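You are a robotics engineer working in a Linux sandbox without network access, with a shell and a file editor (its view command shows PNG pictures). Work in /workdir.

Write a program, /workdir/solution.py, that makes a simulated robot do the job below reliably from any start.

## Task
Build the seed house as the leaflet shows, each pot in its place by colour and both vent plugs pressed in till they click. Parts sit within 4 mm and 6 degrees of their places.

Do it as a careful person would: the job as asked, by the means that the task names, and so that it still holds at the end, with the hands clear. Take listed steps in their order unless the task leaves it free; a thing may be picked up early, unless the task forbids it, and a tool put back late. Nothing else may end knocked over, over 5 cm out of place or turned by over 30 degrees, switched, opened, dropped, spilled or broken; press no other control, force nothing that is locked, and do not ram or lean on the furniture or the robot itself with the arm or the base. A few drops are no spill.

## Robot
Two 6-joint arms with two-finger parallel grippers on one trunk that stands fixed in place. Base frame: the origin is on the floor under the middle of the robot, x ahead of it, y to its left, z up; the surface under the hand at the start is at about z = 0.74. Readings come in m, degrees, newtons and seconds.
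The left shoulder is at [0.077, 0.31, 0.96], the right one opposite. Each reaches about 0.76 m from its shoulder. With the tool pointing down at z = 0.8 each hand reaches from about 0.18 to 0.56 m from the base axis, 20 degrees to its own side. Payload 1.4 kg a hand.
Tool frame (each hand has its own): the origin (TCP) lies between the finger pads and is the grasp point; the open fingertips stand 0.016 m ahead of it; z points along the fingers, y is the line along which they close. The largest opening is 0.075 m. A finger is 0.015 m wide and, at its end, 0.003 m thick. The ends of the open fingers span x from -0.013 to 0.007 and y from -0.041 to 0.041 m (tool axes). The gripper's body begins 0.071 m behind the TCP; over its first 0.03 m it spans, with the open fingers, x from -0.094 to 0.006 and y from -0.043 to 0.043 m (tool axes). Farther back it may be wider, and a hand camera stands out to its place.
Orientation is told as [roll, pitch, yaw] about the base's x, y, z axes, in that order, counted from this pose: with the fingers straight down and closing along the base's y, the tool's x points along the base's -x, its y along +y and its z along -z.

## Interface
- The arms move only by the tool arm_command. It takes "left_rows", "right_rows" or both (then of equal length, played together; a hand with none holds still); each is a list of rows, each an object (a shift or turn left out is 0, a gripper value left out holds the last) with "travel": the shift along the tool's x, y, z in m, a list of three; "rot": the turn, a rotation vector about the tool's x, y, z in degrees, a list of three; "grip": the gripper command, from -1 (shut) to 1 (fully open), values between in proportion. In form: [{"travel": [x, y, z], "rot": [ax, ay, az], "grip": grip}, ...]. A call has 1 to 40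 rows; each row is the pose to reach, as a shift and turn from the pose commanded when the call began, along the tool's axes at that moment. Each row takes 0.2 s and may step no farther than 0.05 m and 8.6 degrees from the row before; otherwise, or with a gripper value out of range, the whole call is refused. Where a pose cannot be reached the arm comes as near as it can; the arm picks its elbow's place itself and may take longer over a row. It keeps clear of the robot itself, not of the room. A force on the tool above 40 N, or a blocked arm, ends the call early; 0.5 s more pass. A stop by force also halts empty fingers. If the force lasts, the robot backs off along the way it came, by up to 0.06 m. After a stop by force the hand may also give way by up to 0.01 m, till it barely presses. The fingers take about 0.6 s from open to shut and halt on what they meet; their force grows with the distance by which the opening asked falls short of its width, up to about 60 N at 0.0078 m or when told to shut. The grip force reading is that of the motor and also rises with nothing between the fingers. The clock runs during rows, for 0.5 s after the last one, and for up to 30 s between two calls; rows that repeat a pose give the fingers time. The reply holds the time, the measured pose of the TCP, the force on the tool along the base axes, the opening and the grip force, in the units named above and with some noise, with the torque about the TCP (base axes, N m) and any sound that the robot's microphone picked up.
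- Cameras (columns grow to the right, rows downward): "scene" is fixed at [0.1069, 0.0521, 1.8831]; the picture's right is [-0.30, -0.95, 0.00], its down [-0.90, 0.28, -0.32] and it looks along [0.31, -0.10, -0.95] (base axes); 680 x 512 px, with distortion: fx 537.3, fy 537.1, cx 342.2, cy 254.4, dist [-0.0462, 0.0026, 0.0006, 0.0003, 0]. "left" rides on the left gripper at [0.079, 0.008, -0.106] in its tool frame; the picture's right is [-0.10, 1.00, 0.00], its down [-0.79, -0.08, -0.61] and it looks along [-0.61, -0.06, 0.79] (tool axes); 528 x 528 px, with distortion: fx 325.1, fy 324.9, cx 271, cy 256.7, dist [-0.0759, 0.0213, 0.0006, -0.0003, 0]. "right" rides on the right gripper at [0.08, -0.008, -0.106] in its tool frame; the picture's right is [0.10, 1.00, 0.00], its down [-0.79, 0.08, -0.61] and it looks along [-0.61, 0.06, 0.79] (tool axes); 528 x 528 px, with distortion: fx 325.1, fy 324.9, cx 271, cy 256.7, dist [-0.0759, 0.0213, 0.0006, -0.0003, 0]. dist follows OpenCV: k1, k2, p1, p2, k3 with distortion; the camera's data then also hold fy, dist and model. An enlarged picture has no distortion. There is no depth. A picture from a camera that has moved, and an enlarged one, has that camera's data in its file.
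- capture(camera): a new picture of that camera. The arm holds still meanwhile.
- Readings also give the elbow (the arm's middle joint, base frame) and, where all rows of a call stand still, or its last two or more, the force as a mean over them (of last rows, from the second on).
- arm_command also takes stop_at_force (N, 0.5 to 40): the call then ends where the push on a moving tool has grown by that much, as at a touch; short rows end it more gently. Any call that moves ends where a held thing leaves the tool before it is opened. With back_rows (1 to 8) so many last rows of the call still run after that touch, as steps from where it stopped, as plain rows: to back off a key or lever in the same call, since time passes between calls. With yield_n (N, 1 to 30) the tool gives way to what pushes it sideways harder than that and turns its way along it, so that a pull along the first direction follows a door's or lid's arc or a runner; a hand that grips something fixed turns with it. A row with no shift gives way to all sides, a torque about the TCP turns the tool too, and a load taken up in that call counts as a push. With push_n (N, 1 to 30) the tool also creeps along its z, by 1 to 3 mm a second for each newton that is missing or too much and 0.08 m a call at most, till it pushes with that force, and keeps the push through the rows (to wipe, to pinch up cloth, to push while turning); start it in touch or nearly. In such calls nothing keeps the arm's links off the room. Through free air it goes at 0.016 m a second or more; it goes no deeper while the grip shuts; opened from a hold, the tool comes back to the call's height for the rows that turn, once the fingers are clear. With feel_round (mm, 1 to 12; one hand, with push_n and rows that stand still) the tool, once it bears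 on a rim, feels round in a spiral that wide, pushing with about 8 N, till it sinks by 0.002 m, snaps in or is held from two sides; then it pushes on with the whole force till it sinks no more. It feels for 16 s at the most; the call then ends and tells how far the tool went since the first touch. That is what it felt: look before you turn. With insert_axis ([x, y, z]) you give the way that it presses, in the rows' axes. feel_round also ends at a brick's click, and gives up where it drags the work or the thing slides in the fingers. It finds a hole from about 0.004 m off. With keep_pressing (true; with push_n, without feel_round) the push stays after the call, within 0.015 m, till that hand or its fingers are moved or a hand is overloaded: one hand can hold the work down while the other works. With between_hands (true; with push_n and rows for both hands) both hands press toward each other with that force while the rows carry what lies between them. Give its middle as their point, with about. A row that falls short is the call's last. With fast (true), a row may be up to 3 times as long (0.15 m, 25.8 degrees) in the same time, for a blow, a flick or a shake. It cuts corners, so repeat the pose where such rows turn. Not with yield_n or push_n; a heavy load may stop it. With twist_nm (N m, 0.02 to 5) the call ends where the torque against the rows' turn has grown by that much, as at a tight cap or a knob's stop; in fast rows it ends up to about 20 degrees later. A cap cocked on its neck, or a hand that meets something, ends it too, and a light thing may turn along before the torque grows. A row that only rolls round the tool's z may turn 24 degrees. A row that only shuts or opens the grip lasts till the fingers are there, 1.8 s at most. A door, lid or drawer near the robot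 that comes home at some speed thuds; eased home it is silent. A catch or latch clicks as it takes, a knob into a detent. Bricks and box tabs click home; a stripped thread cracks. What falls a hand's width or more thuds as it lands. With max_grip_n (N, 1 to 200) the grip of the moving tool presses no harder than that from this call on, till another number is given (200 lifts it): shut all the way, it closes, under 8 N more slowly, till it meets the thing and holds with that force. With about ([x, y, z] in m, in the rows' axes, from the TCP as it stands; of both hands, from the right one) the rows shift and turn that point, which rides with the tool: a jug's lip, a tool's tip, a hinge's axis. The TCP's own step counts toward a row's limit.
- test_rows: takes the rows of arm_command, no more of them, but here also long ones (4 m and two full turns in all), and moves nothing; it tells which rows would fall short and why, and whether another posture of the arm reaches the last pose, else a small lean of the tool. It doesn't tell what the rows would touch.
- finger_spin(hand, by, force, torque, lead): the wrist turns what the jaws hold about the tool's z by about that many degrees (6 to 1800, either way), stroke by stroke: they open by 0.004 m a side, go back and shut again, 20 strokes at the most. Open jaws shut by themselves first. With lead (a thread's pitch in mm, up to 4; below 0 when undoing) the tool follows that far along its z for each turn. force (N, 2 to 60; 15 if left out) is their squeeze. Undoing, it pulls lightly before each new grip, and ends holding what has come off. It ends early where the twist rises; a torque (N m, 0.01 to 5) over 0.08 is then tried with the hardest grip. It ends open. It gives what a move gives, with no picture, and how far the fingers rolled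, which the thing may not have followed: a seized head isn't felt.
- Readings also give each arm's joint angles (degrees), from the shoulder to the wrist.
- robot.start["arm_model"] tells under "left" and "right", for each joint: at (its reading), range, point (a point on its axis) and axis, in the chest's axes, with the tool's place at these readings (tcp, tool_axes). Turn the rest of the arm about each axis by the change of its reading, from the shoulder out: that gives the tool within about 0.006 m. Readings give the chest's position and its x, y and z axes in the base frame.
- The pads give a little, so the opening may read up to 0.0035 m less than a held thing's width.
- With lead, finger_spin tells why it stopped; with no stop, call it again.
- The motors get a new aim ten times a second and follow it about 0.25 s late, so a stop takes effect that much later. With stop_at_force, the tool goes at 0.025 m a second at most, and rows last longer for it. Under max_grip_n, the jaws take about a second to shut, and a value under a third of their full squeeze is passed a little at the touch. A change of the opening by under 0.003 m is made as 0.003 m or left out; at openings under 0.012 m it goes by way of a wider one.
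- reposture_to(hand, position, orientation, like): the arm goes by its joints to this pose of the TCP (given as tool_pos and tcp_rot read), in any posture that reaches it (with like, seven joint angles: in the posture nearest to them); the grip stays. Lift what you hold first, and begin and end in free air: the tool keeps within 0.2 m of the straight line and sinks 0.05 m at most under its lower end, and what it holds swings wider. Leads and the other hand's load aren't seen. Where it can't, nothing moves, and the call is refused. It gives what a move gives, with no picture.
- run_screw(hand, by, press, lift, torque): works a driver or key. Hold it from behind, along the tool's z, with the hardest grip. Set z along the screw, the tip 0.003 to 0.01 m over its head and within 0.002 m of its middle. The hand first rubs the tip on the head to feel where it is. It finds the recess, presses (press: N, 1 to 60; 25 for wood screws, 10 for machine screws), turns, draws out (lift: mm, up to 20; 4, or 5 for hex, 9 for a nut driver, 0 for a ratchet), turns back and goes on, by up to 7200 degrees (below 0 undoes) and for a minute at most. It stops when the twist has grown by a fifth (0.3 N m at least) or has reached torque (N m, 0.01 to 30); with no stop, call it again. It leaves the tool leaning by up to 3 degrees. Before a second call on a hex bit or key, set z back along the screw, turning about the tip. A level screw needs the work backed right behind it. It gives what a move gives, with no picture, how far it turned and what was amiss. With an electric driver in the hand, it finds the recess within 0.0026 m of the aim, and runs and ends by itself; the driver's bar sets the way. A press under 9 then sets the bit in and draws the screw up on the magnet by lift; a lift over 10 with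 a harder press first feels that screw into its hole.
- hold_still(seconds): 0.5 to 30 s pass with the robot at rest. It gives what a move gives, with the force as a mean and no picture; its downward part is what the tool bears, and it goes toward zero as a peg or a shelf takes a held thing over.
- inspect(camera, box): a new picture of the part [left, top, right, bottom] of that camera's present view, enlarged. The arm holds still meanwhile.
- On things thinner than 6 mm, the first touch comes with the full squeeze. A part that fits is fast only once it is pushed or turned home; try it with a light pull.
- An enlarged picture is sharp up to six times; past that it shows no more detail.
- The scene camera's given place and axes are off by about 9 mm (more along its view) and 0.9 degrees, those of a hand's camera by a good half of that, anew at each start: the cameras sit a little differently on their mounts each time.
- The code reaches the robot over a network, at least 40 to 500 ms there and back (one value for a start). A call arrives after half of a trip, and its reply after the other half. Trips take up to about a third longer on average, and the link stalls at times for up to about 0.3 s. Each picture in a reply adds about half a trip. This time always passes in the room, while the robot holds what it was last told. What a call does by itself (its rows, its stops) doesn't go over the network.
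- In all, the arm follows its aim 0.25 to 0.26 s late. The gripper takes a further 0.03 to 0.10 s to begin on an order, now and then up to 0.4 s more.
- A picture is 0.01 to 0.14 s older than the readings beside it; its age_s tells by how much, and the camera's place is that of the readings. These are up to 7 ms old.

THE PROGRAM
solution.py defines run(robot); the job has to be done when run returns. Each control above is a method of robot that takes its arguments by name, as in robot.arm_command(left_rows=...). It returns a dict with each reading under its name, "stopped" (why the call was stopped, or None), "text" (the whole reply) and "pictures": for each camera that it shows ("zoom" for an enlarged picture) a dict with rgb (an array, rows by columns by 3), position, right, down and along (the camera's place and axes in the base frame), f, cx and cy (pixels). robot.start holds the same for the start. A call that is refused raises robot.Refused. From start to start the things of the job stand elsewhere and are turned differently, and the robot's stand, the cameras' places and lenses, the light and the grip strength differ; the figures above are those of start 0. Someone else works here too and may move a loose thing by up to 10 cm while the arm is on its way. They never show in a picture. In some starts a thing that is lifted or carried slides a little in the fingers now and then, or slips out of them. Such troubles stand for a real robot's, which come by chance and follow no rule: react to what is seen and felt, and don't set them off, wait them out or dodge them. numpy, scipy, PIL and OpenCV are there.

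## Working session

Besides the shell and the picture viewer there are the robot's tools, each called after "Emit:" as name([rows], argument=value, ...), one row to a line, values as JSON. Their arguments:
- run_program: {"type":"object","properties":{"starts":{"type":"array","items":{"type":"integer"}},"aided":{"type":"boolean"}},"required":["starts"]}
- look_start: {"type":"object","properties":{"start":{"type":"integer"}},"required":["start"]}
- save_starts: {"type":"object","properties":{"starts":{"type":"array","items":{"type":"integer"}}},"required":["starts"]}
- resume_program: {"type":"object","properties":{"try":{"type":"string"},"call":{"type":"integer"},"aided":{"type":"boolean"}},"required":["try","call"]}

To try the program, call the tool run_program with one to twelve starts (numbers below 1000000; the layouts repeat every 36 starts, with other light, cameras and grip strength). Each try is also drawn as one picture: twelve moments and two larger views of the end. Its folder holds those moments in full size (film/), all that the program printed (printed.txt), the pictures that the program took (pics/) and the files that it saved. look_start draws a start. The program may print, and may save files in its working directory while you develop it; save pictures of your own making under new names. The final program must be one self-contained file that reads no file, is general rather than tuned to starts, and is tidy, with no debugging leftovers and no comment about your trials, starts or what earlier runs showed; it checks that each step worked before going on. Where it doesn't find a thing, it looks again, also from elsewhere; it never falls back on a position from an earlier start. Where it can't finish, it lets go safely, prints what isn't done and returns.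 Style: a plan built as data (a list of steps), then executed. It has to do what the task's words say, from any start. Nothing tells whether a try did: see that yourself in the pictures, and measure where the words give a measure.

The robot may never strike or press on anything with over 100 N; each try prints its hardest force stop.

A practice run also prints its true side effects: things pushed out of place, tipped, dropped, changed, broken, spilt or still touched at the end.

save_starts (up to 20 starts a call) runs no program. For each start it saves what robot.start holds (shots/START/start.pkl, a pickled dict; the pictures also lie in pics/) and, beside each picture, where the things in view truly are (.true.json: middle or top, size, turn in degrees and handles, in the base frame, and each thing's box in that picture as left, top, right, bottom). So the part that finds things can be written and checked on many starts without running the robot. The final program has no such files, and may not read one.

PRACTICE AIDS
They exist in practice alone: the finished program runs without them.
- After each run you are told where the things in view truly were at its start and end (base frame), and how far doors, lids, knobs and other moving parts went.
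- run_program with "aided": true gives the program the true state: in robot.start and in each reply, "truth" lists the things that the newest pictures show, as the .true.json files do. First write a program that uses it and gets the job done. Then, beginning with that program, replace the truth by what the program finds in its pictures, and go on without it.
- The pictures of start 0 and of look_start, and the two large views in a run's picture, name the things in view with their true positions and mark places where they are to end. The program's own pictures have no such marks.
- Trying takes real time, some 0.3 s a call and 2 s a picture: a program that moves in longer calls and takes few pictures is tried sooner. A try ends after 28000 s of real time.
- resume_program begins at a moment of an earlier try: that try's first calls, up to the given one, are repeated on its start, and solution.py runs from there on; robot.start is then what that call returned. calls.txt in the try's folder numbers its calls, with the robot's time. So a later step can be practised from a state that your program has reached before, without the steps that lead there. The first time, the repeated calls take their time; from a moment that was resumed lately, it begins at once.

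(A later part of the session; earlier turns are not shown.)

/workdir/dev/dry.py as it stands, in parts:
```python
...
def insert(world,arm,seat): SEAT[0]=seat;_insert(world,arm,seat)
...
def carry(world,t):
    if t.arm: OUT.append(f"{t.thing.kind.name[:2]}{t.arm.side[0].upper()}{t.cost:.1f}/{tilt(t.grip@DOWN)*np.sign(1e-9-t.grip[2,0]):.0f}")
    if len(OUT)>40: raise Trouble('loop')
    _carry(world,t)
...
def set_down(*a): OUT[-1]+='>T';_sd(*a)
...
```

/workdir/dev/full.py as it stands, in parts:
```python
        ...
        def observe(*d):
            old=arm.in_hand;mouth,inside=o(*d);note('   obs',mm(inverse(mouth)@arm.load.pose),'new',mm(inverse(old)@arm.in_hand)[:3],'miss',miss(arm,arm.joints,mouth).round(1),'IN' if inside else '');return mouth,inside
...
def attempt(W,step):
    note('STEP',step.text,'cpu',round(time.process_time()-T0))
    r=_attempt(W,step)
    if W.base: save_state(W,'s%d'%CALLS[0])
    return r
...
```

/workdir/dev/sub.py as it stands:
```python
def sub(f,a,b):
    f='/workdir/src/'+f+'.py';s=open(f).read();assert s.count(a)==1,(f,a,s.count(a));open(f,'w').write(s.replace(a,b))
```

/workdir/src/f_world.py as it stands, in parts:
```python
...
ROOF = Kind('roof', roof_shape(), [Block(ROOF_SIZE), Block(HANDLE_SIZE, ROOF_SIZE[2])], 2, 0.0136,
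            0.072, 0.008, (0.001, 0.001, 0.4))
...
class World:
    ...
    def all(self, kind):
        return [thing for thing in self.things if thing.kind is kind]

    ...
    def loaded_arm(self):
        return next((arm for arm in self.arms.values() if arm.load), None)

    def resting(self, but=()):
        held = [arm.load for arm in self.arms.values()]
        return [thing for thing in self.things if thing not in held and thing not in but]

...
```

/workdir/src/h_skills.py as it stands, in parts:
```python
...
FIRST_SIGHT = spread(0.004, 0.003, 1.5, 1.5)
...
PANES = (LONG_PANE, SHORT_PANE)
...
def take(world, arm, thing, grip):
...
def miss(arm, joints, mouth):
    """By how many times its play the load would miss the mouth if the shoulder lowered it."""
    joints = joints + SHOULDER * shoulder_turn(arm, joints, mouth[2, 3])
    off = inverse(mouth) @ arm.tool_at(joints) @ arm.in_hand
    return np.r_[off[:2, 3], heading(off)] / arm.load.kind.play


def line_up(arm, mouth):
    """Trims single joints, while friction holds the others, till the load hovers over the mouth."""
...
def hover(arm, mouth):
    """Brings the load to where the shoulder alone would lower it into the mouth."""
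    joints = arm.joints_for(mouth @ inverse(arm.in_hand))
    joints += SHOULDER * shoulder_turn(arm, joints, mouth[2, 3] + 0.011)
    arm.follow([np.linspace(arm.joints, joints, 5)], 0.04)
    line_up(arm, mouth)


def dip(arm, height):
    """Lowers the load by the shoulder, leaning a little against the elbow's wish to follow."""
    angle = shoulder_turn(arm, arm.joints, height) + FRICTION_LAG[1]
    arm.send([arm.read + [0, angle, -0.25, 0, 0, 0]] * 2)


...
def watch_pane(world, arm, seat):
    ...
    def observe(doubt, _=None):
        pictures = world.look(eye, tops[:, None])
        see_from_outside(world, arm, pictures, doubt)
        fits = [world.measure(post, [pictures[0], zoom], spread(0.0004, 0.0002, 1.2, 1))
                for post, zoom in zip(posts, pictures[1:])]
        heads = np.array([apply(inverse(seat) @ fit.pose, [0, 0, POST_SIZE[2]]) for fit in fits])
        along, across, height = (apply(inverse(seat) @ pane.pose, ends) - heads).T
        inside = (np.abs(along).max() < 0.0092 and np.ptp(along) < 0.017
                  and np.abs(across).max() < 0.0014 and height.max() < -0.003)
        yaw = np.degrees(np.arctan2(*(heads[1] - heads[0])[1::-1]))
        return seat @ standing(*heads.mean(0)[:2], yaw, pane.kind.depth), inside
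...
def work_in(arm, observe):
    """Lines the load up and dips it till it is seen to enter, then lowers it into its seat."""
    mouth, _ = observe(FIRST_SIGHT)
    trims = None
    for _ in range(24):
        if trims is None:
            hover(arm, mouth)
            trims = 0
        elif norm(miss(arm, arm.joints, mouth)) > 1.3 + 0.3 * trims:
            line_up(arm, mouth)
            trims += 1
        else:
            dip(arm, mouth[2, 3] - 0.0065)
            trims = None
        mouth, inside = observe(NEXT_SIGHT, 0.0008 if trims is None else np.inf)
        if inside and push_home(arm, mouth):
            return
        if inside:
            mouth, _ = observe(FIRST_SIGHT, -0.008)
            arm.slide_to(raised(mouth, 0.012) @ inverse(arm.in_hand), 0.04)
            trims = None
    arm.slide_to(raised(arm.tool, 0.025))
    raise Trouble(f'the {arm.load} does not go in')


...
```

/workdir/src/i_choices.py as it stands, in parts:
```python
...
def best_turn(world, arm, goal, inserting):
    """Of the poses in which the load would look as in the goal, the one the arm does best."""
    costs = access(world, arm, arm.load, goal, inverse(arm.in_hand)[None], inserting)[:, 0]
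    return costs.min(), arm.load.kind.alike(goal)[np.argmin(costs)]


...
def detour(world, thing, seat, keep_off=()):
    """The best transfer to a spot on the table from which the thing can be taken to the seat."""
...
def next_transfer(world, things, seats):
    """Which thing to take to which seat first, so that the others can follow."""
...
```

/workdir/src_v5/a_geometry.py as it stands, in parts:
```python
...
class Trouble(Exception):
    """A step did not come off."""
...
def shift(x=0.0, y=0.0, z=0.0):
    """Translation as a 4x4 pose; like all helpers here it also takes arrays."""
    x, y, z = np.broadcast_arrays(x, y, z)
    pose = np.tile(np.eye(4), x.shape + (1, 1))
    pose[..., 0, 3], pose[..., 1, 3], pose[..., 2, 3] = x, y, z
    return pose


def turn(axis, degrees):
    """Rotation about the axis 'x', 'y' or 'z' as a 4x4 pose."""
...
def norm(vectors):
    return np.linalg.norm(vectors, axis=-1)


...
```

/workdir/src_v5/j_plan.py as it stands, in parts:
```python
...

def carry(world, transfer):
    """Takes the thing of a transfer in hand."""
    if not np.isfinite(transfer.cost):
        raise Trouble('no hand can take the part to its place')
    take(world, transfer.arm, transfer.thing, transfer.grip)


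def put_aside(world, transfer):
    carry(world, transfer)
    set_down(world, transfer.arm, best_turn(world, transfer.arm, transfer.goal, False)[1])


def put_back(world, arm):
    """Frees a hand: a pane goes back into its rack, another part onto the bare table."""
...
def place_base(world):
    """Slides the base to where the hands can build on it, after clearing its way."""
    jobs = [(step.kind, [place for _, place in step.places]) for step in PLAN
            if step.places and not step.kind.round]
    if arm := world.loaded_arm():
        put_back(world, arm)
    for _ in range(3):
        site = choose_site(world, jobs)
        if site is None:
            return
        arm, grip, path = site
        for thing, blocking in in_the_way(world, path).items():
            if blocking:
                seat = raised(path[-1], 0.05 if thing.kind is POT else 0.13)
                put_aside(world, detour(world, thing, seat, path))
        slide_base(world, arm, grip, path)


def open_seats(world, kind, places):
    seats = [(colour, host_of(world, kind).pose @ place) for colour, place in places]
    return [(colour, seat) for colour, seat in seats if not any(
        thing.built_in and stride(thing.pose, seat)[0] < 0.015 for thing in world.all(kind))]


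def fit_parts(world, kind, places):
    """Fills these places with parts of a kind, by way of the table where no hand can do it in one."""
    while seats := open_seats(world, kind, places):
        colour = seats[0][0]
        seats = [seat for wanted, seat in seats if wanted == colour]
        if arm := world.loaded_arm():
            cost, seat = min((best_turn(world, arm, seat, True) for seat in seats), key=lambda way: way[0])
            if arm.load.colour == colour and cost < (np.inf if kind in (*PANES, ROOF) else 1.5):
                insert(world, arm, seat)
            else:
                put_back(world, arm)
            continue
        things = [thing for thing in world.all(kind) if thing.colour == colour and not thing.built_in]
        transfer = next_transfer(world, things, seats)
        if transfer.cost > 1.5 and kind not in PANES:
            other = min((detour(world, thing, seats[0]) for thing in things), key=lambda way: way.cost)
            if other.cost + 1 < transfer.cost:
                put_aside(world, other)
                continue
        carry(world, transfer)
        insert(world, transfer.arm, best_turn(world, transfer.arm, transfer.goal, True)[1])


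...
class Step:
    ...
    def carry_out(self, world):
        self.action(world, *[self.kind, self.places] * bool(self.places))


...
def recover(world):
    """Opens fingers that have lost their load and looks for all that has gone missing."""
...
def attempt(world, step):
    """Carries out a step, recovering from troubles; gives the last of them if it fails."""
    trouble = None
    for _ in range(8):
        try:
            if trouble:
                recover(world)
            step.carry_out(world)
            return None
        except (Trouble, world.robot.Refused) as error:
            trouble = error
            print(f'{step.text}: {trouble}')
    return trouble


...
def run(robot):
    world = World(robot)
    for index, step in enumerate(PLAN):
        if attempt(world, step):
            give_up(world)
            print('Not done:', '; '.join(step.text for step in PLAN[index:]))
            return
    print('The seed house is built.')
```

```bash
cd /workdir && cat src/i_choices.py; cat dev/harness.py dev/mk.sh dev/full.py dev/sub.py dev/dryall.sh
```

```text
# ---------------------------------------------------------------- choosing hands, grips and places

def risk(spare, scale, slack):
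    """A cost that is 1 with nothing to spare, fades with more, soars within the slack, then bars."""
    cost = np.exp(-np.maximum(spare, 0) / scale) - 6 * np.minimum(spare, 0) / slack
    return np.where(spare < -slack, np.inf, cost)


def joint_risk(arm, joints):
    spare = np.minimum(joints - arm.errors[:6] - JOINT_LOW, JOINT_HIGH - joints + arm.errors[:6])
    return risk(spare.min(0) - 3, 4, 1.5).sum(-1) + 0.03 * norm(joints[0, ..., 4:] / [60, 90]) ** 2


def reach(arm, kind, poses, grips, inserting):
    """Joint angles on the way to and from a part in these poses and their risk, by turn and grip."""
    tools = kind.alike(poses[..., None, :, :])[..., None, :, :] @ grips
    lift = kind.depth + 0.02 if inserting else LIFT
    joints = arm.joints_for(np.array([tools, backed(tools), raised(tools, lift)]))
    cost = joint_risk(arm, joints)
    if inserting:  # a nearly stretched arm is too clumsy for it
        cost += risk(joints[2, ..., 2] - (42 if kind in PANES else 28), 4, 8)
    return joints, cost


def obstruction(world, thing, pose, eyes):
    """The share of a thing's height that pots and posts hide from each of these eyes."""
    height = thing.kind.blocks[0].size[2]
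    points = apply(pose, lattice([0], [0], np.linspace(0.3, 1, 4) * height))
    rays = points + np.linspace(0.1, 0.7, 9)[:, None, None, None] * (eyes[:, None] - points)
    return np.any([other.distance(rays) < 0.002 for other in world.resting([thing])
                   if other.kind in (POT, POST)], (0, 1)).mean(-1)


def mistrust(arm, tools):
    """A cost for tool poses like those in which this arm has had trouble."""
    strides = [stride(setback, tools) for setback in arm.setbacks]
    return sum(0.6 * np.exp(-(far / 0.1) ** 4 - (angle / 25) ** 2) for far, angle in strides)


def access(world, arm, thing, pose, grips, inserting=False):
    """The risk, by turn and grip, of having the hand at a thing that is in this pose."""
    joints, cost = reach(arm, thing.kind, pose, grips, inserting)
    usable = np.isfinite(cost)
    at, before, above = joints[:, usable]
    gaps = [world.gaps(arm, station, thing.kind.opening, but=[thing])
            for station in (at, (at + before) / 2, before, above)]
    cost[usable] += risk(np.min(gaps, 0) - 0.0015, 0.003, 0.003).sum(0)
    if usable.any():
        cost[usable] += mistrust(arm, arm.tool_at(at))
        if not inserting:
            eyes = (arm.tool_at(before) @ arm.mount)[:, :3, 3]
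            cost[usable] += 0.8 * obstruction(world, thing, pose, eyes) ** 2
    return cost


def awkwardness(grips):
    """A cost for grips that lean, lie off the middle or run across."""
    return (0.15 * (tilt(grips @ DOWN) / 45) ** 2 + 2 * norm(grips[:, :2, 3])
            + 0.4 * np.abs(grips[:, 0, 1]))


def rough_risks(world, kind, poses, inserting):
    """By arm, pose and grip, the risk to the joints alone at the best turn."""
    return np.array([np.concatenate([reach(arm, kind, chunk, kind.grips, inserting)[1].min(-2)
                                     for chunk in np.array_split(poses, len(poses) // 50 + 1)])
                     for arm in world.arms.values()])


def rough_transfers(kind, taking, placing):
    """The least risk, over arms and grips, from each place of taking to each of placing."""
    return np.array([(start[:, None] + placing + awkwardness(kind.grips)).min((0, 2))
                     for start in taking.swapaxes(0, 1)])


def cheapest_matching(costs):
    """The least sum over all ways to give each column a row of its own."""
    rows, columns = costs.shape[:2]
    return np.min([sum(costs[row, column] for column, row in enumerate(chosen))
                   for chosen in itertools.permutations(range(rows), columns)], 0)


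@dataclass
class Transfer:
    cost: float
    arm: Arm
    thing: Thing
    grip: np.ndarray
    goal: np.ndarray


def transfers(world, things, goals, inserting):
    """The best way to take each thing to each goal, as rows of things."""
    kind, options = things[0].kind, []
    for arm in world.arms.values():
        taking = [access(world, arm, thing, thing.pose, kind.grips) for thing in things]
        placing = [access(world, arm, things[0], goal, kind.grips, inserting).min(0) for goal in goals]
        options.append([])
        for (thing, start), (goal, end) in itertools.product(zip(things, taking), zip(goals, placing)):
            costs = start + end + awkwardness(kind.grips)
            turned, grip = np.unravel_index(np.argmin(costs), costs.shape)
            options[-1].append(Transfer(costs.min(), arm, thing, kind.alike(np.eye(4))[turned]
                                        @ kind.grips[grip], goal))
    best = [min(both, key=lambda option: option.cost) for both in zip(*options)]
    return np.array(best).reshape(len(things), len(goals))


def best_turn(world, arm, goal, inserting):
    """Of the poses in which the load would look as in the goal, the one the arm does best."""
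    costs = access(world, arm, arm.load, goal, inverse(arm.in_hand)[None], inserting)[:, 0]
    return costs.min(), arm.load.kind.alike(goal)[np.argmin(costs)]


def free_spots(world, thing, keep_off=()):
    """Poses on the bare table, well away from other things and from these poses of the base."""
    (near, right), (far, left) = world.table
    points = lattice(np.arange(near + 0.02, far - 0.02, 0.025),
                     np.arange(right + 0.02, left - 0.02, 0.025), [TABLE + 0.02])
    others = world.resting([thing]) + [Thing(BASE, pose) for pose in keep_off]
    room = np.min([other.distance(points) for other in others], 0) - max(thing.kind.blocks[0].size[:2]) / 2
    return standing(*points[room > 0.025, :2].T), np.exp((0.025 - room[room > 0.025]) / 0.015)


def detour(world, thing, seat, keep_off=()):
    """The best transfer to a spot on the table from which the thing can be taken to the seat."""
    kind = thing.kind
    spots, costs = free_spots(world, thing, keep_off)
    there = rough_risks(world, kind, spots, False)
    costs += rough_transfers(kind, rough_risks(world, kind, thing.pose[None], False), there)[0]
    placing = np.array([access(world, arm, thing, seat, kind.grips, True).min(0, keepdims=True)
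                        for arm in world.arms.values()])
    onward = rough_transfers(kind, there, placing)[:, 0]
    order = np.argsort(costs + onward)[:8]
    options = transfers(world, [thing], spots[order], False)[0] if len(order) else []
    for option, index in zip(options, order):
        option.cost += onward[index]
    return min(options, key=lambda option: option.cost, default=Transfer(np.inf, *[None] * 4))


def next_transfer(world, things, seats):
    """Which thing to take to which seat first, so that the others can follow."""
    kind = things[0].kind
    options = transfers(world, things, seats, True)
    later = rough_transfers(kind, rough_risks(world, kind, np.array([t.pose for t in things]), False),
                            rough_risks(world, kind, np.array(seats), True))
    ranks = [option.cost - 0.5 * norm(option.goal[:3, 3] - option.arm.root)
             + cheapest_matching(np.delete(np.delete(np.minimum(later, 5), row, 0), column, 1))
             for (row, column), option in np.ndenumerate(options)]
    return options.flat[np.argmin(ranks)]


def base_paths(start, goal):
    """Paths of poses to the goal, turning either way, early or late, straight or in a bow."""
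    share = np.linspace(0, 1, 10)
    paces = [share, share ** 3, 1 - (1 - share) ** 3]
    (x, y), (ahead, aside) = start[:2, 3], (goal - start)[:2, 3]
    turning = (heading(goal) - heading(start)) % 180
    return np.array([standing(x + ahead * x_pace, y + aside * y_pace + bow * np.sin(np.pi * share),
                              heading(start) + angle * yaw_pace)
                     for bow in (0, 0.03, 0.06) for angle in (turning, turning - 180) if abs(angle) < 125
                     for x_pace, y_pace, yaw_pace in itertools.product(paces, repeat=3)])


def in_the_way(world, paths):
    """For each small loose thing, which of the base's paths come too near it."""
    return {thing: BASE.blocks[0].distance(apply(inverse(paths), thing.pose[:3, 3])).min(-1) < 0.036
            for thing in world.things if thing.kind.round and not thing.built_in}


def rough_site_costs(world, sites, jobs):
    """For each pose of the base, roughly the risk of taking the parts of these jobs to their seats."""
    total = np.zeros(len(sites))
    for kind, places in reversed(jobs):
        live = np.flatnonzero(np.isfinite(total))
        taking = np.array([[access(world, arm, thing, thing.pose, kind.grips).min(0)
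                            for thing in world.all(kind)] for arm in world.arms.values()])
        costs = [rough_transfers(kind, taking, rough_risks(world, kind, sites[live] @ place, True))
                 for place in places]
        total[live] += cheapest_matching(np.stack(costs, 1))
    return total


def site_cost(world, site, jobs):
    """The same for one pose, with the growing house in the hands' way."""
    world, total = world.with_only(world.things + [Thing(BASE, site)]), 0.0
    for kind, places in jobs:
        options = transfers(world, world.all(kind), site @ places, True)
        total += cheapest_matching(np.array([[option.cost for option in row] for row in options]))
        world.things = world.resting(world.all(kind)) + [Thing(kind, site @ place) for place in places]
    return total


def base_gaps(things, poses, height=0.02):
    """By thing and pose of the base, the distance from the thing to the base's rim."""
    rim = apply(poses, frame_points(*BASE_SIZE[:2], height, 0.02))
    return np.array([thing.distance(rim).min(-1) for thing in things])


def choose_slide(world, goal, fixed):
    """The cost and the arm, grip and path of the best way to slide the base to this pose."""
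    paths = base_paths(world.base.pose, goal)
    gaps = base_gaps(fixed, paths)
    wanted = np.minimum(gaps[..., :1] + 0.002 * np.arange(paths.shape[1]) - 0.002, 0.012)
    paths = paths[(gaps > wanted).all((0, 2))]
    costs = 0.2 * sum(in_the_way(world, paths).values()) + sum(
        stride(paths[:, :-1], paths[:, 1:])[0].T) + np.ptp(np.unwrap(heading(paths), period=360), 1) / 500
    grips = (BASE.alike(np.eye(4))[:, None] @ BASE.grips).reshape(-1, 4, 4)
    loose = [thing for thing in world.things if thing not in fixed]
    best = np.inf, None
    for index, arm in itertools.product(np.argsort(costs)[:4], world.arms.values()):
        tools = paths[index][:, None] @ grips
        joints = arm.joints_for(np.concatenate([tools, backed(tools[[0, -1]])]))
        risks = costs[index] + 0.5 * (joint_risk(arm, joints) + awkwardness(grips))
        for grip in np.argsort(risks)[:6]:
            if risks[grip] < best[0] and world.gaps(arm, joints[:, grip], BASE.opening, but=loose).min() > 0.01:
                best = risks[grip], (arm, grips[grip], paths[index])
    return best


def choose_site(world, jobs):
    """How the base had best be slid: an arm, its grip and a path, or None to leave it."""
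    fixed = [thing for thing in world.resting([world.base]) if not thing.kind.round]
    sites = standing(*lattice(np.arange(0.26, 0.53, 0.015), np.arange(-0.16, 0.23, 0.02),
                              np.arange(0, 180, 10)).T)
    sites = np.concatenate([[world.base.pose], sites])
    edge = world.table[0][0]
    overhang = np.maximum(edge - apply(sites, rectangle(*BASE_SIZE[:2]))[..., 0].min(1), 0)
    usable = (overhang < 0.55 * (sites[:, 0, 3] - edge)) & (base_gaps(fixed, sites).min(0) > 0.012)
    usable[0] = True
    sites, overhang = sites[usable], overhang[usable]
    crowding = np.exp(-base_gaps(fixed, sites, 0.09) / 0.015).T @ [
        0.3 if thing.kind in MARKS else 3 for thing in fixed]
    nuisance = 40 * overhang + crowding
    costs = rough_site_costs(world.with_only(fixed), sites, jobs) + nuisance
    best, checked = (site_cost(world.with_only(fixed), sites[0], jobs) + nuisance[0], None), 0
    for index in np.argsort(costs)[:150]:
        if costs[index] + 0.5 < best[0] and (checked < 5 or best[0] > costs[index] + 2):
            cost, slide = choose_slide(world, sites[index], fixed)
            if costs[index] + 0.4 + cost < best[0]:
                cost += site_cost(world.with_only(fixed), sites[index], jobs) + nuisance[index] + 0.4
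                best, checked = min(best, (cost, slide), key=lambda option: option[0]), checked + 1
    return best[1]


import pickle,time,json,sys,os,traceback
np.set_printoptions(precision=2,suppress=True,linewidth=170)
def mm(T): return (untwist(T)*np.r_[[1000]*3,[57.3]*3]).round(1)
def note(*a): print('%4d'%CALLS[0],*a,file=open('trace.txt','a'))
CALLS=[0];FITS=[0];WORLD=[]
def kind_of(shape): return next((v.name for v in list(globals().values()) if isinstance(v,Kind) and v.shape is shape),'?')
_fit_pose=fit_pose
def fit_pose(pictures,shape,guess,doubt,blinds=(),tries=4):
    fit=_fit_pose(pictures,shape,guess,doubt,blinds,tries);name=kind_of(shape)
    note('      fit',name,round(fit.agreement,2),fit.points,mm(inverse(guess)@fit.pose),'#%d'%FITS[0])
    ps=[{k:v for k,v in vars(p).items() if k not in('maps','rgb')}|{'rgb':cv2.imencode('.jpg',p.rgb,[cv2.IMWRITE_JPEG_QUALITY,95])[1]} for p in pictures]
    pickle.dump(dict(pics=ps,kind=name,shape=vars(shape) if name=='?' else None,guess=guess,doubt=doubt,fit=fit.pose,agreement=fit.agreement,blinds=list(blinds)),open('fits.pkl','ab'));FITS[0]+=1
    return fit
def all_kinds(): return {v.name:v for v in globals().values() if isinstance(v,Kind)}
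def save_state(W,name):
    st=dict(arms={h:{k:v for k,v in vars(a).items() if k not in('robot','load','reply')} for h,a in W.arms.items()},load={h:W.things.index(a.load) if a.load else None for h,a in W.arms.items()},
        things=[dict(vars(t),kind=t.kind.name,size=t.kind.blocks[0].size) for t in W.things],calls=CALLS[0],table=W.table)
    pickle.dump(st,open(name+'.pkl','wb'));note('STATE',name)
def load_state(robot,path):
    st=pickle.load(open(path,'rb'));W=World(robot);K=all_kinds();W.things=[]
    for t in st['things']:
        size=t.pop('size');W.things.append(Thing(**dict(t,kind=K.get(t['kind']) or fixture(t['kind'],size))))
    CALLS[0]=st['calls'];W.base=W.all(BASE)[0];W.table=st['table']
    for h,a in W.arms.items():
        a.__dict__.update(st['arms'][h]);a.load=None if st['load'][h] is None else W.things[st['load'][h]]
    return W
class Counted:
    def __init__(s,r): s.r=r;s.start=r.start;s.Refused=r.Refused
    def __getattr__(s,k):
        f=getattr(s.r,k)
        def g(**kw):
            CALLS[0]+=1;r=f(**kw)
            odd=[l for l in r['text'].split('\n') if l and not l.startswith(('left_','right_','chest','time_s','left joints','right joints'))] if k not in('capture','inspect') else []
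            if odd or r['stopped']: note('  !',k,r['stopped'],odd)
            return r
        return g
_init=Trouble.__init__
def _trouble(self,*a): note('  TROUBLE',*a);_init(self,*a)
Trouble.__init__=_trouble
def traced(name,show):
    f=globals()[name]
    def g(*a,**k):
        r=f(*a,**k);show(r,*a,**k);return r
    globals()[name]=g
#!/bin/bash
cd /workdir; cat src/[a-y]_*.py dev/harness.py "$@" > solution.py; python3 -c "import ast;ast.parse(open('solution.py').read())"
def _watch(name):
    f=globals()[name]
    def g(world,arm,seat):
        eye,o=f(world,arm,seat)
        def observe(*d):
            old=arm.in_hand;mouth,inside=o(*d);note('   obs',mm(inverse(mouth)@arm.load.pose),'new',mm(inverse(old)@arm.in_hand)[:3],'miss',miss(arm,arm.joints,mouth).round(1),'IN' if inside else '');return mouth,inside
        return eye,observe
    globals()[name]=g
for n in('watch_pane','watch_roof','watch_own'): _watch(n)
traced('dip',lambda r,arm,h:note('   dip',arm.reply[arm.side+'_force']))
traced('seen_offset',lambda r,W,eye,t,seat:note('  SEATED',t,None if r is None else mm(r)))
traced('close_on',lambda r,W,arm,t,g:note('  closed',arm.opening,'off',mm(inverse(inverse(g))@arm.in_hand)))
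traced('push_home',lambda r,arm,m:note('   home',r,mm(inverse(m@shift(z=-arm.load.kind.depth))@arm.tool@arm.in_hand)))
traced('press',lambda r,W,arm,p,t:note('  CLICK'))
traced('find_again',lambda r,W,t:note('  FOUND',t,t.pose[:3,3].round(3).tolist(),tilt(t.pose).round()))
_let_go=let_go
def let_go(arm): note('  let go',arm.reply[arm.side+'_force'],(arm.aim-arm.read).round(1));_let_go(arm)
_carry=carry
def carry(W,t):
    if t.arm:
        note('TAKE',t.thing,t.arm.side,'cost %.2f lean %.0f'%(t.cost,tilt(t.grip@DOWN)),t.thing.pose[:2,3],'->',t.goal[:3,3]);save_state(W,'s%d'%CALLS[0])
    _carry(W,t)
_slide_base=slide_base
def slide_base(W,arm,grip,path):
    note('SLIDE',arm.side,path[0,:2,3],heading(path[0]).round(),path[-1,:2,3],heading(path[-1]).round(),'lean',tilt(grip@DOWN).round());save_state(W,'s%d'%CALLS[0]);_slide_base(W,arm,grip,path);note('  slid',mm(inverse(path[-1])@W.base.pose))
_attempt=attempt
def attempt(W,step):
    note('STEP',step.text,'cpu',round(time.process_time()-T0))
    r=_attempt(W,step)
    if W.base: save_state(W,'s%d'%CALLS[0])
    return r
_run=run;T0=time.process_time()
def run(robot):
    try: _run(Counted(robot))
    except Exception: note(traceback.format_exc());raise
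    note('END cpu',round(time.process_time()-T0))
def sub(f,a,b):
    f='/workdir/src/'+f+'.py';s=open(f).read();assert s.count(a)==1,(f,a,s.count(a));open(f,'w').write(s.replace(a,b))
#!/bin/bash
cd /workdir; export OMP_NUM_THREADS=1 OPENBLAS_NUM_THREADS=1
echo "$@" | tr ' ' '\n' | timeout 560 xargs -P2 -n3 python3 dev/dry.py 2>&1 | sort -n | sed -E 's/ p[ol][LR]0\.[0-5]\/[0-9]+ / /g;s/ p[ol][LR]0\.[0-5]\/[0-9]+ / /g;s/ p[ol][LR]0\.[0-5]\/[0-9]+ / /g;s/\[0.[0-9]+,0.[0-9],0.[012]\]//g'
```

```bash
cd /workdir && cat dev/seg.py; python3 - <<'E'
import glob,re,collections
S=collections.defaultdict(list)
for d in sorted(glob.glob('runs/034_*')):
    kind=None;n=0
    for l in open(d+'/trace.txt'):
        if ' TAKE ' in l:
            kind=re.sub(r'(blue|orange|yellow) ','',l.split('TAKE ')[1].split(' left')[0].split(' right')[0]);n=0
        elif ' dip ' in l:n+=1
        elif 'home True' in l:S[kind].append(n)
for k,v in S.items():print(k,sorted(collections.Counter(v).items()))
E
python3 dev/seg.py 034_start47 post 6 | head -70
```

```text
import sys,re
run,kind,least=sys.argv[1],sys.argv[2],int(sys.argv[3])
segs=[];
for l in open(f'/workdir/runs/{run}/trace.txt'):
    if 'TAKE' in l: segs.append([])
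    if segs: segs[-1].append(l.rstrip())
for s in segs:
    if kind in s[0] and sum(' dip ' in l for l in s)>=least:
        print(s[0]);prev=''
        for i,l in enumerate(s):
            if ' dip ' in l:
                f=lambda t:re.sub(r'\s+',' ',re.search(r'obs (\[.*?\])',t).group(1))
                a=[t for t in s[:i] if ' obs ' in t][-1];b=[t for t in s[i:] if ' obs ' in t]
                print(l.split()[0],f(a),re.sub(r'\s+',' ',a.split('miss')[1]),'>',f(b[0]) if b else '','IN' if b and 'IN' in b[0] else '',l.split('dip')[1])
            if 'home' in l or 'TROUBLE' in l or 'SEATED' in l: print(re.sub(r'\s+',' ',l))
pot [(1, 69), (2, 2), (5, 1)]
post [(1, 26), (2, 9), (3, 6), (4, 3), (5, 2), (10, 1), (12, 1)]
long pane [(1, 18), (2, 2), (3, 2), (5, 1), (6, 1)]
short pane [(1, 15), (2, 1), (3, 3), (4, 1), (6, 1), (7, 1), (9, 1)]
roof [(1, 5), (2, 4), (5, 2)]
plug [(1, 21), (2, 1)]
 178 TAKE post right cost 0.08 lean 15 [ 0.49 -0.28] -> [ 0.45 -0.01  0.75]
195 [-2.9 -1.1 7.5 -0.5 1.1 -0.4]  [-0.5 0.7 -0.3] > [-1.6 -0.6 -1.9 0. 0.6 -0.4]   [-6.9, -5.9, 1.0]
206 [-0.4 -0.9 4.8 -1. 1.2 0.2]  [1.2 0.3 0.1] > [-1.2 0.2 -1.6 -0.5 0.7 0. ]   [-1.3, 0.1, 1.1]
216 [-0.3 -1.8 3.6 -0.4 -0.3 0.2]  [ 0.9 -0.9 0.1] > [-1. -0.2 -2.4 0.1 -0.5 0.1]   [-5.6, -4.1, 0.4]
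237 [-1.5 -1.5 5.7 -0.8 0.5 -0.5]  [ 0.3 -0.2 -0.3] > [-1.1 -0.8 -1.9 -0.3 0.5 -0.4]   [-8.1, -6.9, 0.7]
242 [-1.2 -1.8 7.2 -0.6 0.7 0.1]  [ 1.1 -0.1 0.1] > [-0.4 0. -2.1 0.2 -0.4 0. ]   [-1.6, -0.7, 2.9]
256 [-2.4 -1.8 5.9 -0.8 1. -0.2]  [-0.5 -0.3 -0.1] > [-0.7 0.2 -2.5 -0.3 -0.1 -0.1]   [-0.8, -0.7, 3.2]
272 [-1.5 -1.5 5. -0.7 1.4 0. ]  [ 0.1 -0.3 0. ] > [-0.8 -0.7 -2.6 -0. 0.5 -0. ] IN  [-5.2, -4.4, 2.7]
 274 home False [-0.6 -1. 18.3 -0.5 0.6 0.5]
292 [-1. -1.6 5.7 -0.9 1.8 0.1]  [ 0.9 -0.2 0. ] > [-3. -2. -0.4 -0.7 1.6 -0.1]   [-4.3, -5.0, 3.0]
 298 TROUBLE the post does not go in
307 [-2. 1. 5.3 0.9 1.3 -1. ]  [ 0.2 -0.8 -0.7] > [ 0.3 -0. -0.4 0.4 0.7 -0.8]   [-2.7, -3.8, 2.7]
318 [-2.4 2.2 6.6 1.2 0.7 -0.3]  [ 0.4 0. -0.2] > [ 0.5 -0.2 -3.5 0.4 -0.2 0.1] IN  [1.3, -0.2, 1.5]
 320 home True [ 0.6 0.2 1.8 0.4 -0.3 0.1]
 323 SEATED post [ 0.1 0. 0.8 -0.1 0.6 -0.3]
 368 TAKE post right cost 0.09 lean 15 [ 0.39 -0.27] -> [ 0.45 -0.01  0.75]
389 [-1.3 0.6 5.3 1.9 1.2 0.1]  [ 0. -1.1 0.1] > [-1.2 -0.3 -1.3 1.2 1.4 0.3]   [-1.7, -1.5, 1.4]
394 [-0.9 2.2 7.7 0.9 -0. -0.4]  [ 1. -0.3 -0.2] > [ 0.1 0.2 -1.4 -0. 0.3 -0.3]   [-3.9, -3.1, 1.5]
400 [-1.5 1.6 7.7 1.2 -0.4 0.1]  [ 0.4 -1. 0.1] > [-0.4 0. -0.9 0.4 -0.5 0.2]   [-1.6, -1.3, 2.4]
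406 [-1.2 0.4 4.4 0.8 -0.2 0.6]  [-0.1 -1.1 0.4] > [-0.9 -0.8 -0.4 0.3 -0.3 0.7]   [-2.4, -2.3, 2.2]
413 [-0.9 0.5 4.3 1.1 -0.1 0.5]  [ 0.2 -1. 0.4] > [-0.8 -0.1 -1.4 0.5 -0.1 0.7]   [-5.6, -5.4, 1.8]
422 [-0.6 1.4 4.5 1.1 1. 0.2]  [ 0.5 -0.1 0.1] > [ 0.2 -0.6 -0.6 0.3 1.1 0.3]   [-7.1, -5.3, 0.5]
432 [-1.2 0.8 5.6 1. 1. -0. ]  [ 0.1 -1. -0. ] > [-0.9 -0.4 -0.4 0.2 0.8 0.1]   [-5.3, -3.6, 2.0]
440 [-1.2 1.6 6. 1.2 0.3 -0.2]  [ 0.3 -0.3 -0.1] > [-0.1 -0.8 0. 0.3 0.5 -0.1]   [-5.7, -4.5, 0.9]
445 [-2.1 1.1 5.5 0.9 0.6 0.2]  [-0.8 -0.7 0.1] > [-1. -0.8 -0.2 0.3 0.5 0.2]   [-1.1, -1.4, 2.5]
450 [-1.8 2. 6.5 1.2 0.8 -0.3]  [-0.2 -0.2 -0.2] > [-0.3 -0.2 -0.2 0.5 0.6 -0.3]   [2.8, 1.4, 4.4]
470 [-1.9 1.2 5.2 1.6 1.5 0.8]  [-0.6 -0.6 0.5] > [-1. -0.2 0.1 0.9 1.2 0.9]   [2.0, 0.9, 3.5]
478 [-2.1 2.5 6.7 0.9 0.5 0.1]  [-0.5 0.3 0. ] > [ 0.3 0.2 -2.7 0.1 0.1 -0.1] IN  [5.3, 3.2, 2.2]
 480 home True [ 0.2 0.6 1.2 0.1 0. -0.1]
 483 SEATED post [-0.1 0.1 0.5 -0.2 0.4 0.5]
```

```bash
cd /workdir && cp -r src src_v6 && python3 - <<'E'
exec(open('dev/sub.py').read())
sub('j_plan','''def carry(world, transfer):
    """Takes the thing of a transfer in hand."""
    if not np.isfinite(transfer.cost):
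        raise Trouble('no hand can take the part to its place')
    take(world, transfer.arm, transfer.thing, transfer.grip)


def put_aside(world, transfer):
    carry(world, transfer)
    set_down(world, transfer.arm, best_turn(world, transfer.arm, transfer.goal, False)[1])
''','''def carry(world, transfer, inserting):
    """Takes the thing of a transfer to its goal, which is a seat or a spot on the table."""
    if not np.isfinite(transfer.cost):
        raise Trouble('no hand can take the part to its place')
    take(world, transfer.arm, transfer.thing, transfer.grip)
    cost, goal = best_turn(world, transfer.arm, transfer.goal, inserting)
    if not np.isfinite(cost):
        raise Trouble(f'the {transfer.thing} lies badly in the fingers')
    (insert if inserting else set_down)(world, transfer.arm, goal)
''')
sub('j_plan','''                put_aside(world, detour(world, thing, seat, path))''','''                carry(world, detour(world, thing, seat, path), False)''')
sub('j_plan','''def fit_parts(world, kind, places):
    """Fills these places with parts of a kind, by way of the table where no hand can do it in one."""
    while seats := open_seats(world, kind, places):
        colour = seats[0][0]
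        seats = [seat for wanted, seat in seats if wanted == colour]
        if arm := world.loaded_arm():
            cost, seat = min((best_turn(world, arm, seat, True) for seat in seats), key=lambda way: way[0])
            if arm.load.colour == colour and cost < (np.inf if kind in (*PANES, ROOF) else 1.5):
                insert(world, arm, seat)
            else:
                put_back(world, arm)
            continue
        things = [thing for thing in world.all(kind) if thing.colour == colour and not thing.built_in]
        transfer = next_transfer(world, things, seats)
        if transfer.cost > 1.5 and kind not in PANES:
            other = min((detour(world, thing, seats[0]) for thing in things), key=lambda way: way.cost)
            if other.cost + 1 < transfer.cost:
                put_aside(world, other)
                continue
        carry(world, transfer)
        insert(world, transfer.arm, best_turn(world, transfer.arm, transfer.goal, True)[1])
''','''def finish_load(world, arm, colour, seats):
    """Sets a part that is still in hand after a trouble into one of the seats, or puts it back."""
    cost, seat = min((best_turn(world, arm, seat, True) for seat in seats), key=lambda way: way[0])
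    if arm.load.colour == colour and cost < (np.inf if arm.load.kind in (*PANES, ROOF) else 1.5):
        insert(world, arm, seat)
    else:
        put_back(world, arm)


def move_part(world, kind, colour, seats):
    """Takes a part to one of the seats or, if no hand does that well, to a handier spot first."""
    things = [thing for thing in world.all(kind) if thing.colour == colour and not thing.built_in]
    direct = next_transfer(world, things, seats)
    if direct.cost > 1.5 and kind not in PANES:
        aside = min((detour(world, thing, seats[0]) for thing in things), key=lambda way: way.cost)
        if aside.cost + 1 < direct.cost:
            return carry(world, aside, False)
    return carry(world, direct, True)


def fit_parts(world, kind, places):
    """Fills these places with parts of a kind."""
    for _ in range(4 * len(places) + 2):
        seats = open_seats(world, kind, places)
        if not seats:
            return
        colour = seats[0][0]
        seats = [seat for wanted, seat in seats if wanted == colour]
        if arm := world.loaded_arm():
            finish_load(world, arm, colour, seats)
        else:
            move_part(world, kind, colour, seats)
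    raise Trouble(f'no {kind.name} gets to its place')
''')
sub('j_plan','''    """Carries out a step, recovering from troubles; gives the last of them if it fails."""
    trouble = None
    for _ in range(8):
        try:
            if trouble:
                recover(world)
            step.carry_out(world)
            return None
        except (Trouble, world.robot.Refused) as error:
            trouble = error
            print(f'{step.text}: {trouble}')
    return trouble
''','''    """Carries out a step, recovering from troubles as long as it gets on; tells whether it did."""
    stalls = []
    while stalls.count(world.progress()) < 8:
        try:
            if stalls:
                recover(world)
            step.carry_out(world)
            return True
        except (Trouble, world.robot.Refused) as trouble:
            stalls.append(world.progress())
            print(f'{step.text}: {trouble}')
    return False
''')
sub('j_plan','''        if attempt(world, step):''','''        if not attempt(world, step):''')
sub('f_world','''    def resting(self, but=()):''','''    def progress(self):
        return sum(thing.built_in + thing.clicked for thing in self.things)

    def resting(self, but=()):''')
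sub('h_skills','''        inside = (np.abs(along).max() < 0.0092 and np.ptp(along) < 0.017
                  and np.abs(across).max() < 0.0014 and height.max() < -0.003)''','''        inside = (np.ptp(along) - max(np.abs(along).min(), 0.005) < 0.0092
                  and np.abs(across).max() < 0.0014 and height.max() < -0.003)''')
sub('h_skills','''    """Lines the load up and dips it till it is seen to enter, then lowers it into its seat."""
    mouth, _ = observe(FIRST_SIGHT)
    trims = None
    for _ in range(24):
        if trims is None:
            hover(arm, mouth)
            trims = 0
        elif norm(miss(arm, arm.joints, mouth)) > 1.3 + 0.3 * trims:
            line_up(arm, mouth)
            trims += 1
        else:
            dip(arm, mouth[2, 3] - 0.0065)
            trims = None
''','''    """Lines the load up and dips it till it is seen to enter, then lowers it into its seat.

    After a few dips in vain the aim circles around the mouth, in case that is seen wrongly.
    """
    mouth, _ = observe(FIRST_SIGHT)
    trims, dips = None, 0
    for _ in range(30):
        stray = np.clip((dips - 2) / 3, 0, 1) * turn('z', 137 * dips)[:2, 0]
        aim = mouth @ shift(*stray * arm.load.kind.play[:2])
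        if trims is None:
            hover(arm, aim)
            trims = 0
        elif norm(miss(arm, arm.joints, aim)) > 1.3 + 0.3 * trims:
            line_up(arm, aim)
            trims += 1
        else:
            dip(arm, aim[2, 3] - 0.0065)
            trims, dips = None, dips + 1
''')
E
sed -i 's/^def carry(W,t):/def carry(W,t,ins):/;s/^    _carry(W,t)/    _carry(W,t,ins)/' dev/full.py
grep -n "put_aside\|carry(" dev/*.py | head; cat dev/dry.py; cat src/[a-y]_*.py | awk 'length>100' | wc -l; python3 -m pyflakes --version; python3 -m black --version; python3 -m pycodestyle --version
```

```text
dev/dry.py:38:def carry(world,t):
dev/dry.py:41:    _carry(world,t)
dev/full.py:19:def carry(W,t,ins):
dev/full.py:22:    _carry(W,t,ins)
exec(open('/workdir/dev/lib.py').read())
KN={v.name:v for v in list(globals().values()) if isinstance(v,Kind)}
class FakeRobot:
    def __init__(s,n): s.start=pickle.load(open(f'/workdir/shots/{n%36}/start.pkl','rb'))
def layout(s):
    W=World(FakeRobot(s));rng=np.random.default_rng(s)
    if s>=24:
        st=pickle.load(open(f'runs/032_start{s}/survey.pkl','rb'));T=[(t['kind'],t['pose']) for t in st['things'][2:]]
    else: T=pickle.load(open(f'dev/found{s}.pkl','rb'))
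    W.things=W.things[:2]+[Thing(KN[n],p) for n,p in T];W.base=W.all(BASE)[0]
    for p,c in zip(W.all(POT),rng.permutation(2*list(HUES))): p.colour=str(c)
    points = np.vstack([apply(thing.pose, thing.kind.balls()[:, :3]) for thing in W.things if thing.kind in GROUPS and thing.kind is not LEAFLET])
    W.table = points[:, :2].min(0), points[:, :2].max(0)
    if s<24:
        E=pickle.load(open('dev/edges2.pkl','rb'));W.table[0][0]=E[s]
    else: W.table[0][0]=min(W.table[0][0],np.nanmin(pickle.load(open('dev/layouts.pkl','rb'))[s][1]))
    if s==12: W.things.remove(min(W.all(POT),key=lambda p:p.pose[1,3]));W.things.append(Thing(POT,standing(.3,.22),0,[c for c in HUES if sum(p.colour==c for p in W.all(POT))<2][0]))
    return W
OUT=[]
def send(self,aims,opening=None):
    aims=np.array(aims);r=joint_room(aims).min()
    if r<0: OUT.append(f'LIMIT{r:.0f}')
    self.aim=aims[-1];self.read=aims[-1].copy();self.reply={'heard':'snap'}
    if opening is not None: self.opening=opening
    if self.load: self.load.pose=self.tool@self.in_hand
Arm.send=send;Arm.leading=lambda self,j:self.readings_for(j);Arm.holds=lambda self:True
World.look=lambda *a,**k:[None]
def see(*a): return 0
def see_load(*a): pass
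def hue(*a): return 0
def name_colours(*a): pass
def seen_offset(world,eye,thing,seat): thing.pose=seat;return np.eye(4)
def work_in(arm,observe):
    m=raised(SEAT[0],arm.load.kind.depth);arm.slide_to(m@inverse(arm.in_hand));push_home(arm,m)
SEAT=[0];_insert=insert
def insert(world,arm,seat): SEAT[0]=seat;_insert(world,arm,seat)
_carry=carry
def carry(world,t):
    if t.arm: OUT.append(f"{t.thing.kind.name[:2]}{t.arm.side[0].upper()}{t.cost:.1f}/{tilt(t.grip@DOWN)*np.sign(1e-9-t.grip[2,0]):.0f}")
    if len(OUT)>40: raise Trouble('loop')
    _carry(world,t)
_sd=set_down
def set_down(*a): OUT[-1]+='>T';_sd(*a)
_sb=slide_base
def slide_base(world,arm,grip,path):
    OUT.append(f"BASE{arm.side[0].upper()}({path[0,0,3]:.2f},{path[0,1,3]:.2f},{heading(path[0]):.0f})>({path[-1,0,3]:.2f},{path[-1,1,3]:.2f},{heading(path[-1]):.0f})");_sb(world,arm,grip,path)
_st=station
def station(world,eye,seat,points,but,liking):
    _st(world,eye,seat,points,but,liking);e=(eye.tool@eye.mount)[:3,3];d=points.mean(0)-e
    OUT[-1]+=f"[{norm(d):.2f},{abs(unit(d)@seat[:3,1]):.1f},{hidden(e,points,world.blinds([world.other(eye).load,*but])+world.other(eye).solids()).mean():.1f}]"
    L=apply(inverse(eye.tool@eye.mount),points);u,v=L[:,0]/L[:,2],L[:,1]/L[:,2];fr=((np.abs(u)<.68)&(v>-.68)&(v<.5*np.abs(u)-.16)).mean()
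    if fr<1: OUT[-1]+=f'fr{fr:.2f}'

if __name__=='__main__':
  for s in map(int,sys.argv[1:]):
    W=layout(s);OUT.clear();t0=time.time()
    for step in PLAN[5:]:
        try: step.carry_out(W)
        except (Trouble,IndexError) as t:
            OUT.append(f'!!!{step.text[-12:]}: {t}')
            if not isinstance(t,IndexError): break
        if step is PLAN[5]: OUT.append('t%.0f'%(time.time()-t0))
    print(s,*OUT,'t%.0f'%(time.time()-t0),flush=True)
42
python3.13: No module named pyflakes
python3.13: No module named black
python3.13: No module named pycodestyle
```

```bash
cd /workdir && sed -i 's/^def carry(world,t):/def carry(world,t,ins):/;s/^    _carry(world,t)/    _carry(world,t,ins)/' dev/dry.py && for f in src/[a-y]_*.py; do awk -v f=$(basename $f .py) 'length>100{print f":"FNR": "$0}' $f; done; python3 - <<'E'
import ast,glob,re,collections
s=''.join(open(f).read() for f in sorted(glob.glob('src/[a-y]_*.py')))
t=ast.parse(s)
names=collections.Counter(re.findall(r'[A-Za-z_]\w*',s))
print('once:',[n.name for n in ast.walk(t) if isinstance(n,(ast.FunctionDef,ast.ClassDef)) and names[n.name]<2])
print([x.id for n in ast.walk(t) if isinstance(n,ast.Assign) for tg in n.targets for x in ast.walk(tg) if isinstance(x,ast.Name) and names[x.id]<2])
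print([a.name for n in t.body if isinstance(n,(ast.Import,ast.ImportFrom)) for a in n.names if names[a.asname or a.name]<2])
for f in ast.walk(t):
    if isinstance(f,ast.FunctionDef):
        st={x.id for x in ast.walk(f) if isinstance(x,ast.Name) and isinstance(x.ctx,ast.Store)}|{a.arg for a in f.args.args}
        ld={x.id for x in ast.walk(f) if isinstance(x,ast.Name) and isinstance(x.ctx,ast.Load)}
        u=st-ld-{'_','self'}
        if u:print(f.name,u)
E
```

```text
c_shapes:122:     side = np.vstack([stroke((half, y, low), (half, y, high), 0.005) for y in (-groove, groove, half)]
c_shapes:142:     spine = [(i * (end - 0.002), 0, z - 0.002) for i, z in ((-1, 0.04), (-1, top), (1, top), (1, 0.04))]
c_shapes:184: WRIST_SOLIDS = [box((0.08, 0.08, 0.17), -0.044, 0, -0.27), box((0.11, 0.045, 0.045), 0.05, 0, -0.145)]
c_shapes:190:     points = [(x, y, level) for level in (0.015, 0.008, 0.001, -0.008, -0.018, -0.03, -0.042, -0.055)
e_arm:106:             self.read = backward(shoulder(self.side), picture.pose @ inverse(CAMERA_MOUNT[self.side]))
e_arm:144:         self.sightings.append((self.read, self.lead, seen, np.linalg.inv(np.linalg.cholesky(doubt))))
e_arm:200:         joints = np.vstack([part for leg in rows for part in (leg, leg[-1:])] + [rows[-1][-1]] * rest)
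f_world:85:     standing(0, 0, 0, 0.033), standing(0.032, 0.032, 90, 0.033), standing(-0.032, -0.032, 90, 0.033))])
f_world:93: ROOF.gripped_at([(0, 0, 0.0315)], range(-20, 51, 5)).gripped_at([(0, 0, 0.0315)], range(0, 51, 5), 90)
f_world:97:                                                   ).gripped_at([(-0.006, 0, 0.0265)], range(25, 56, 5))
f_world:162:     """Corners of ways found by growing safe chains of moves from both ends till they can be joined."""
f_world:319:         """Joint angles from which the camera has most of the points above its fingers, and what share."""
f_world:326:         framed = ((np.abs(right) < 0.68) & (below > -0.68) & (below < 0.5 * np.abs(right) - 0.16)).mean(1)
f_world:339:         score = 14 * framed - 10 * norm(towards) - np.abs(joints - arm.joints).max(1, initial=0) / 100
f_world:349:         order = sorted(order[:60], key=lambda i: 8 * hidden(eyes[i], points, blinds).mean() - score[i])
g_survey:129:         if misses > 24 or any(thing.distance(guess[:3, 3] + [0, 0, 0.01]) < 0.015 for thing in known):
g_survey:228:     points = np.vstack([apply(thing.pose, thing.kind.balls()[:, :3])[:, :2] for thing in world.things
g_survey:266:             world.go_to_see(arm, apply(pose, np.vstack([face[::7], face[::7] + [0, 0.1, 0.02]])), [base],
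g_survey:267:                             lambda _, towards, inward=pose[:3, 1]: 8 * np.minimum(towards @ inward, 0.7))
g_survey:297:                 pose = next(sightings(world.with_only(world.resting(movers)), pictures, group, last), None)
h_skills:235:     This view tells the hole's distance badly, so the height at which the load is held up corrects it.
h_skills:296:         fit = fit_pose(pictures, thing.kind.shape, seat, thing.kind.doubt(doubt), world.blinds([thing]))
h_skills:313:             if seen is not None and norm(seen[:2, 3]) < 0.003 and seen[2, 3] < 0.004 and tilt(seen) < 5:
i_choices:4:     """A cost that is 1 with nothing to spare, fades with more, soars within the slack, then bars."""
i_choices:15:     """Joint angles on the way to and from a part in these poses and their risk, by turn and grip."""
i_choices:96:         placing = [access(world, arm, things[0], goal, kind.grips, inserting).min(0) for goal in goals]
i_choices:98:         for (thing, start), (goal, end) in itertools.product(zip(things, taking), zip(goals, placing)):
i_choices:119:     room = np.min([other.distance(points) for other in others], 0) - max(thing.kind.blocks[0].size[:2]) / 2
i_choices:143:     later = rough_transfers(kind, rough_risks(world, kind, np.array([t.pose for t in things]), False),
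i_choices:159:                      for bow in (0, 0.03, 0.06) for angle in (turning, turning - 180) if abs(angle) < 125
i_choices:170:     """For each pose of the base, roughly the risk of taking the parts of these jobs to their seats."""
i_choices:188:         world.things = world.resting(world.all(kind)) + [Thing(kind, site @ place) for place in places]
i_choices:205:         stride(paths[:, :-1], paths[:, 1:])[0].T) + np.ptp(np.unwrap(heading(paths), period=360), 1) / 500
i_choices:214:             if risks[grip] < best[0] and world.gaps(arm, joints[:, grip], BASE.opening, but=loose).min() > 0.01:
i_choices:239:                 cost += site_cost(world.with_only(fixed), sites[index], jobs) + nuisance[index] + 0.4
j_plan:24:         cost, best = min((best_turn(world, arm, spots[index], False) for index in np.argsort(costs)[:8]),
j_plan:128:     Step('set the back row of pots', fit_parts, POT, pot_row(POT_HOLES[:3], ('blue', 'orange', 'yellow'))),
j_plan:129:     Step('set the front row of pots', fit_parts, POT, pot_row(POT_HOLES[3:], ('yellow', 'blue', 'orange'))),
j_plan:130:     Step('stand the posts in their sockets', fit_parts, POST, [('', shift(x, y, 0.0057)) for x, y in SOCKETS]),
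j_plan:131:     Step('slide the long panes in', fit_parts, LONG_PANE, [('', shift(0, y, 0.028)) for y in (-0.075, 0.075)]),
j_plan:132:     Step('slide the short panes in', fit_parts, SHORT_PANE, [('', standing(x, 0, 90, 0.028)) for x in (-0.105, 0.105)]),
j_plan:134:     Step('set the plugs in the vents', fit_parts, PLUG, [('', shift(x, y, 0.0062)) for x, y in VENTS]),
once: ['__str__']
[]
[]
```

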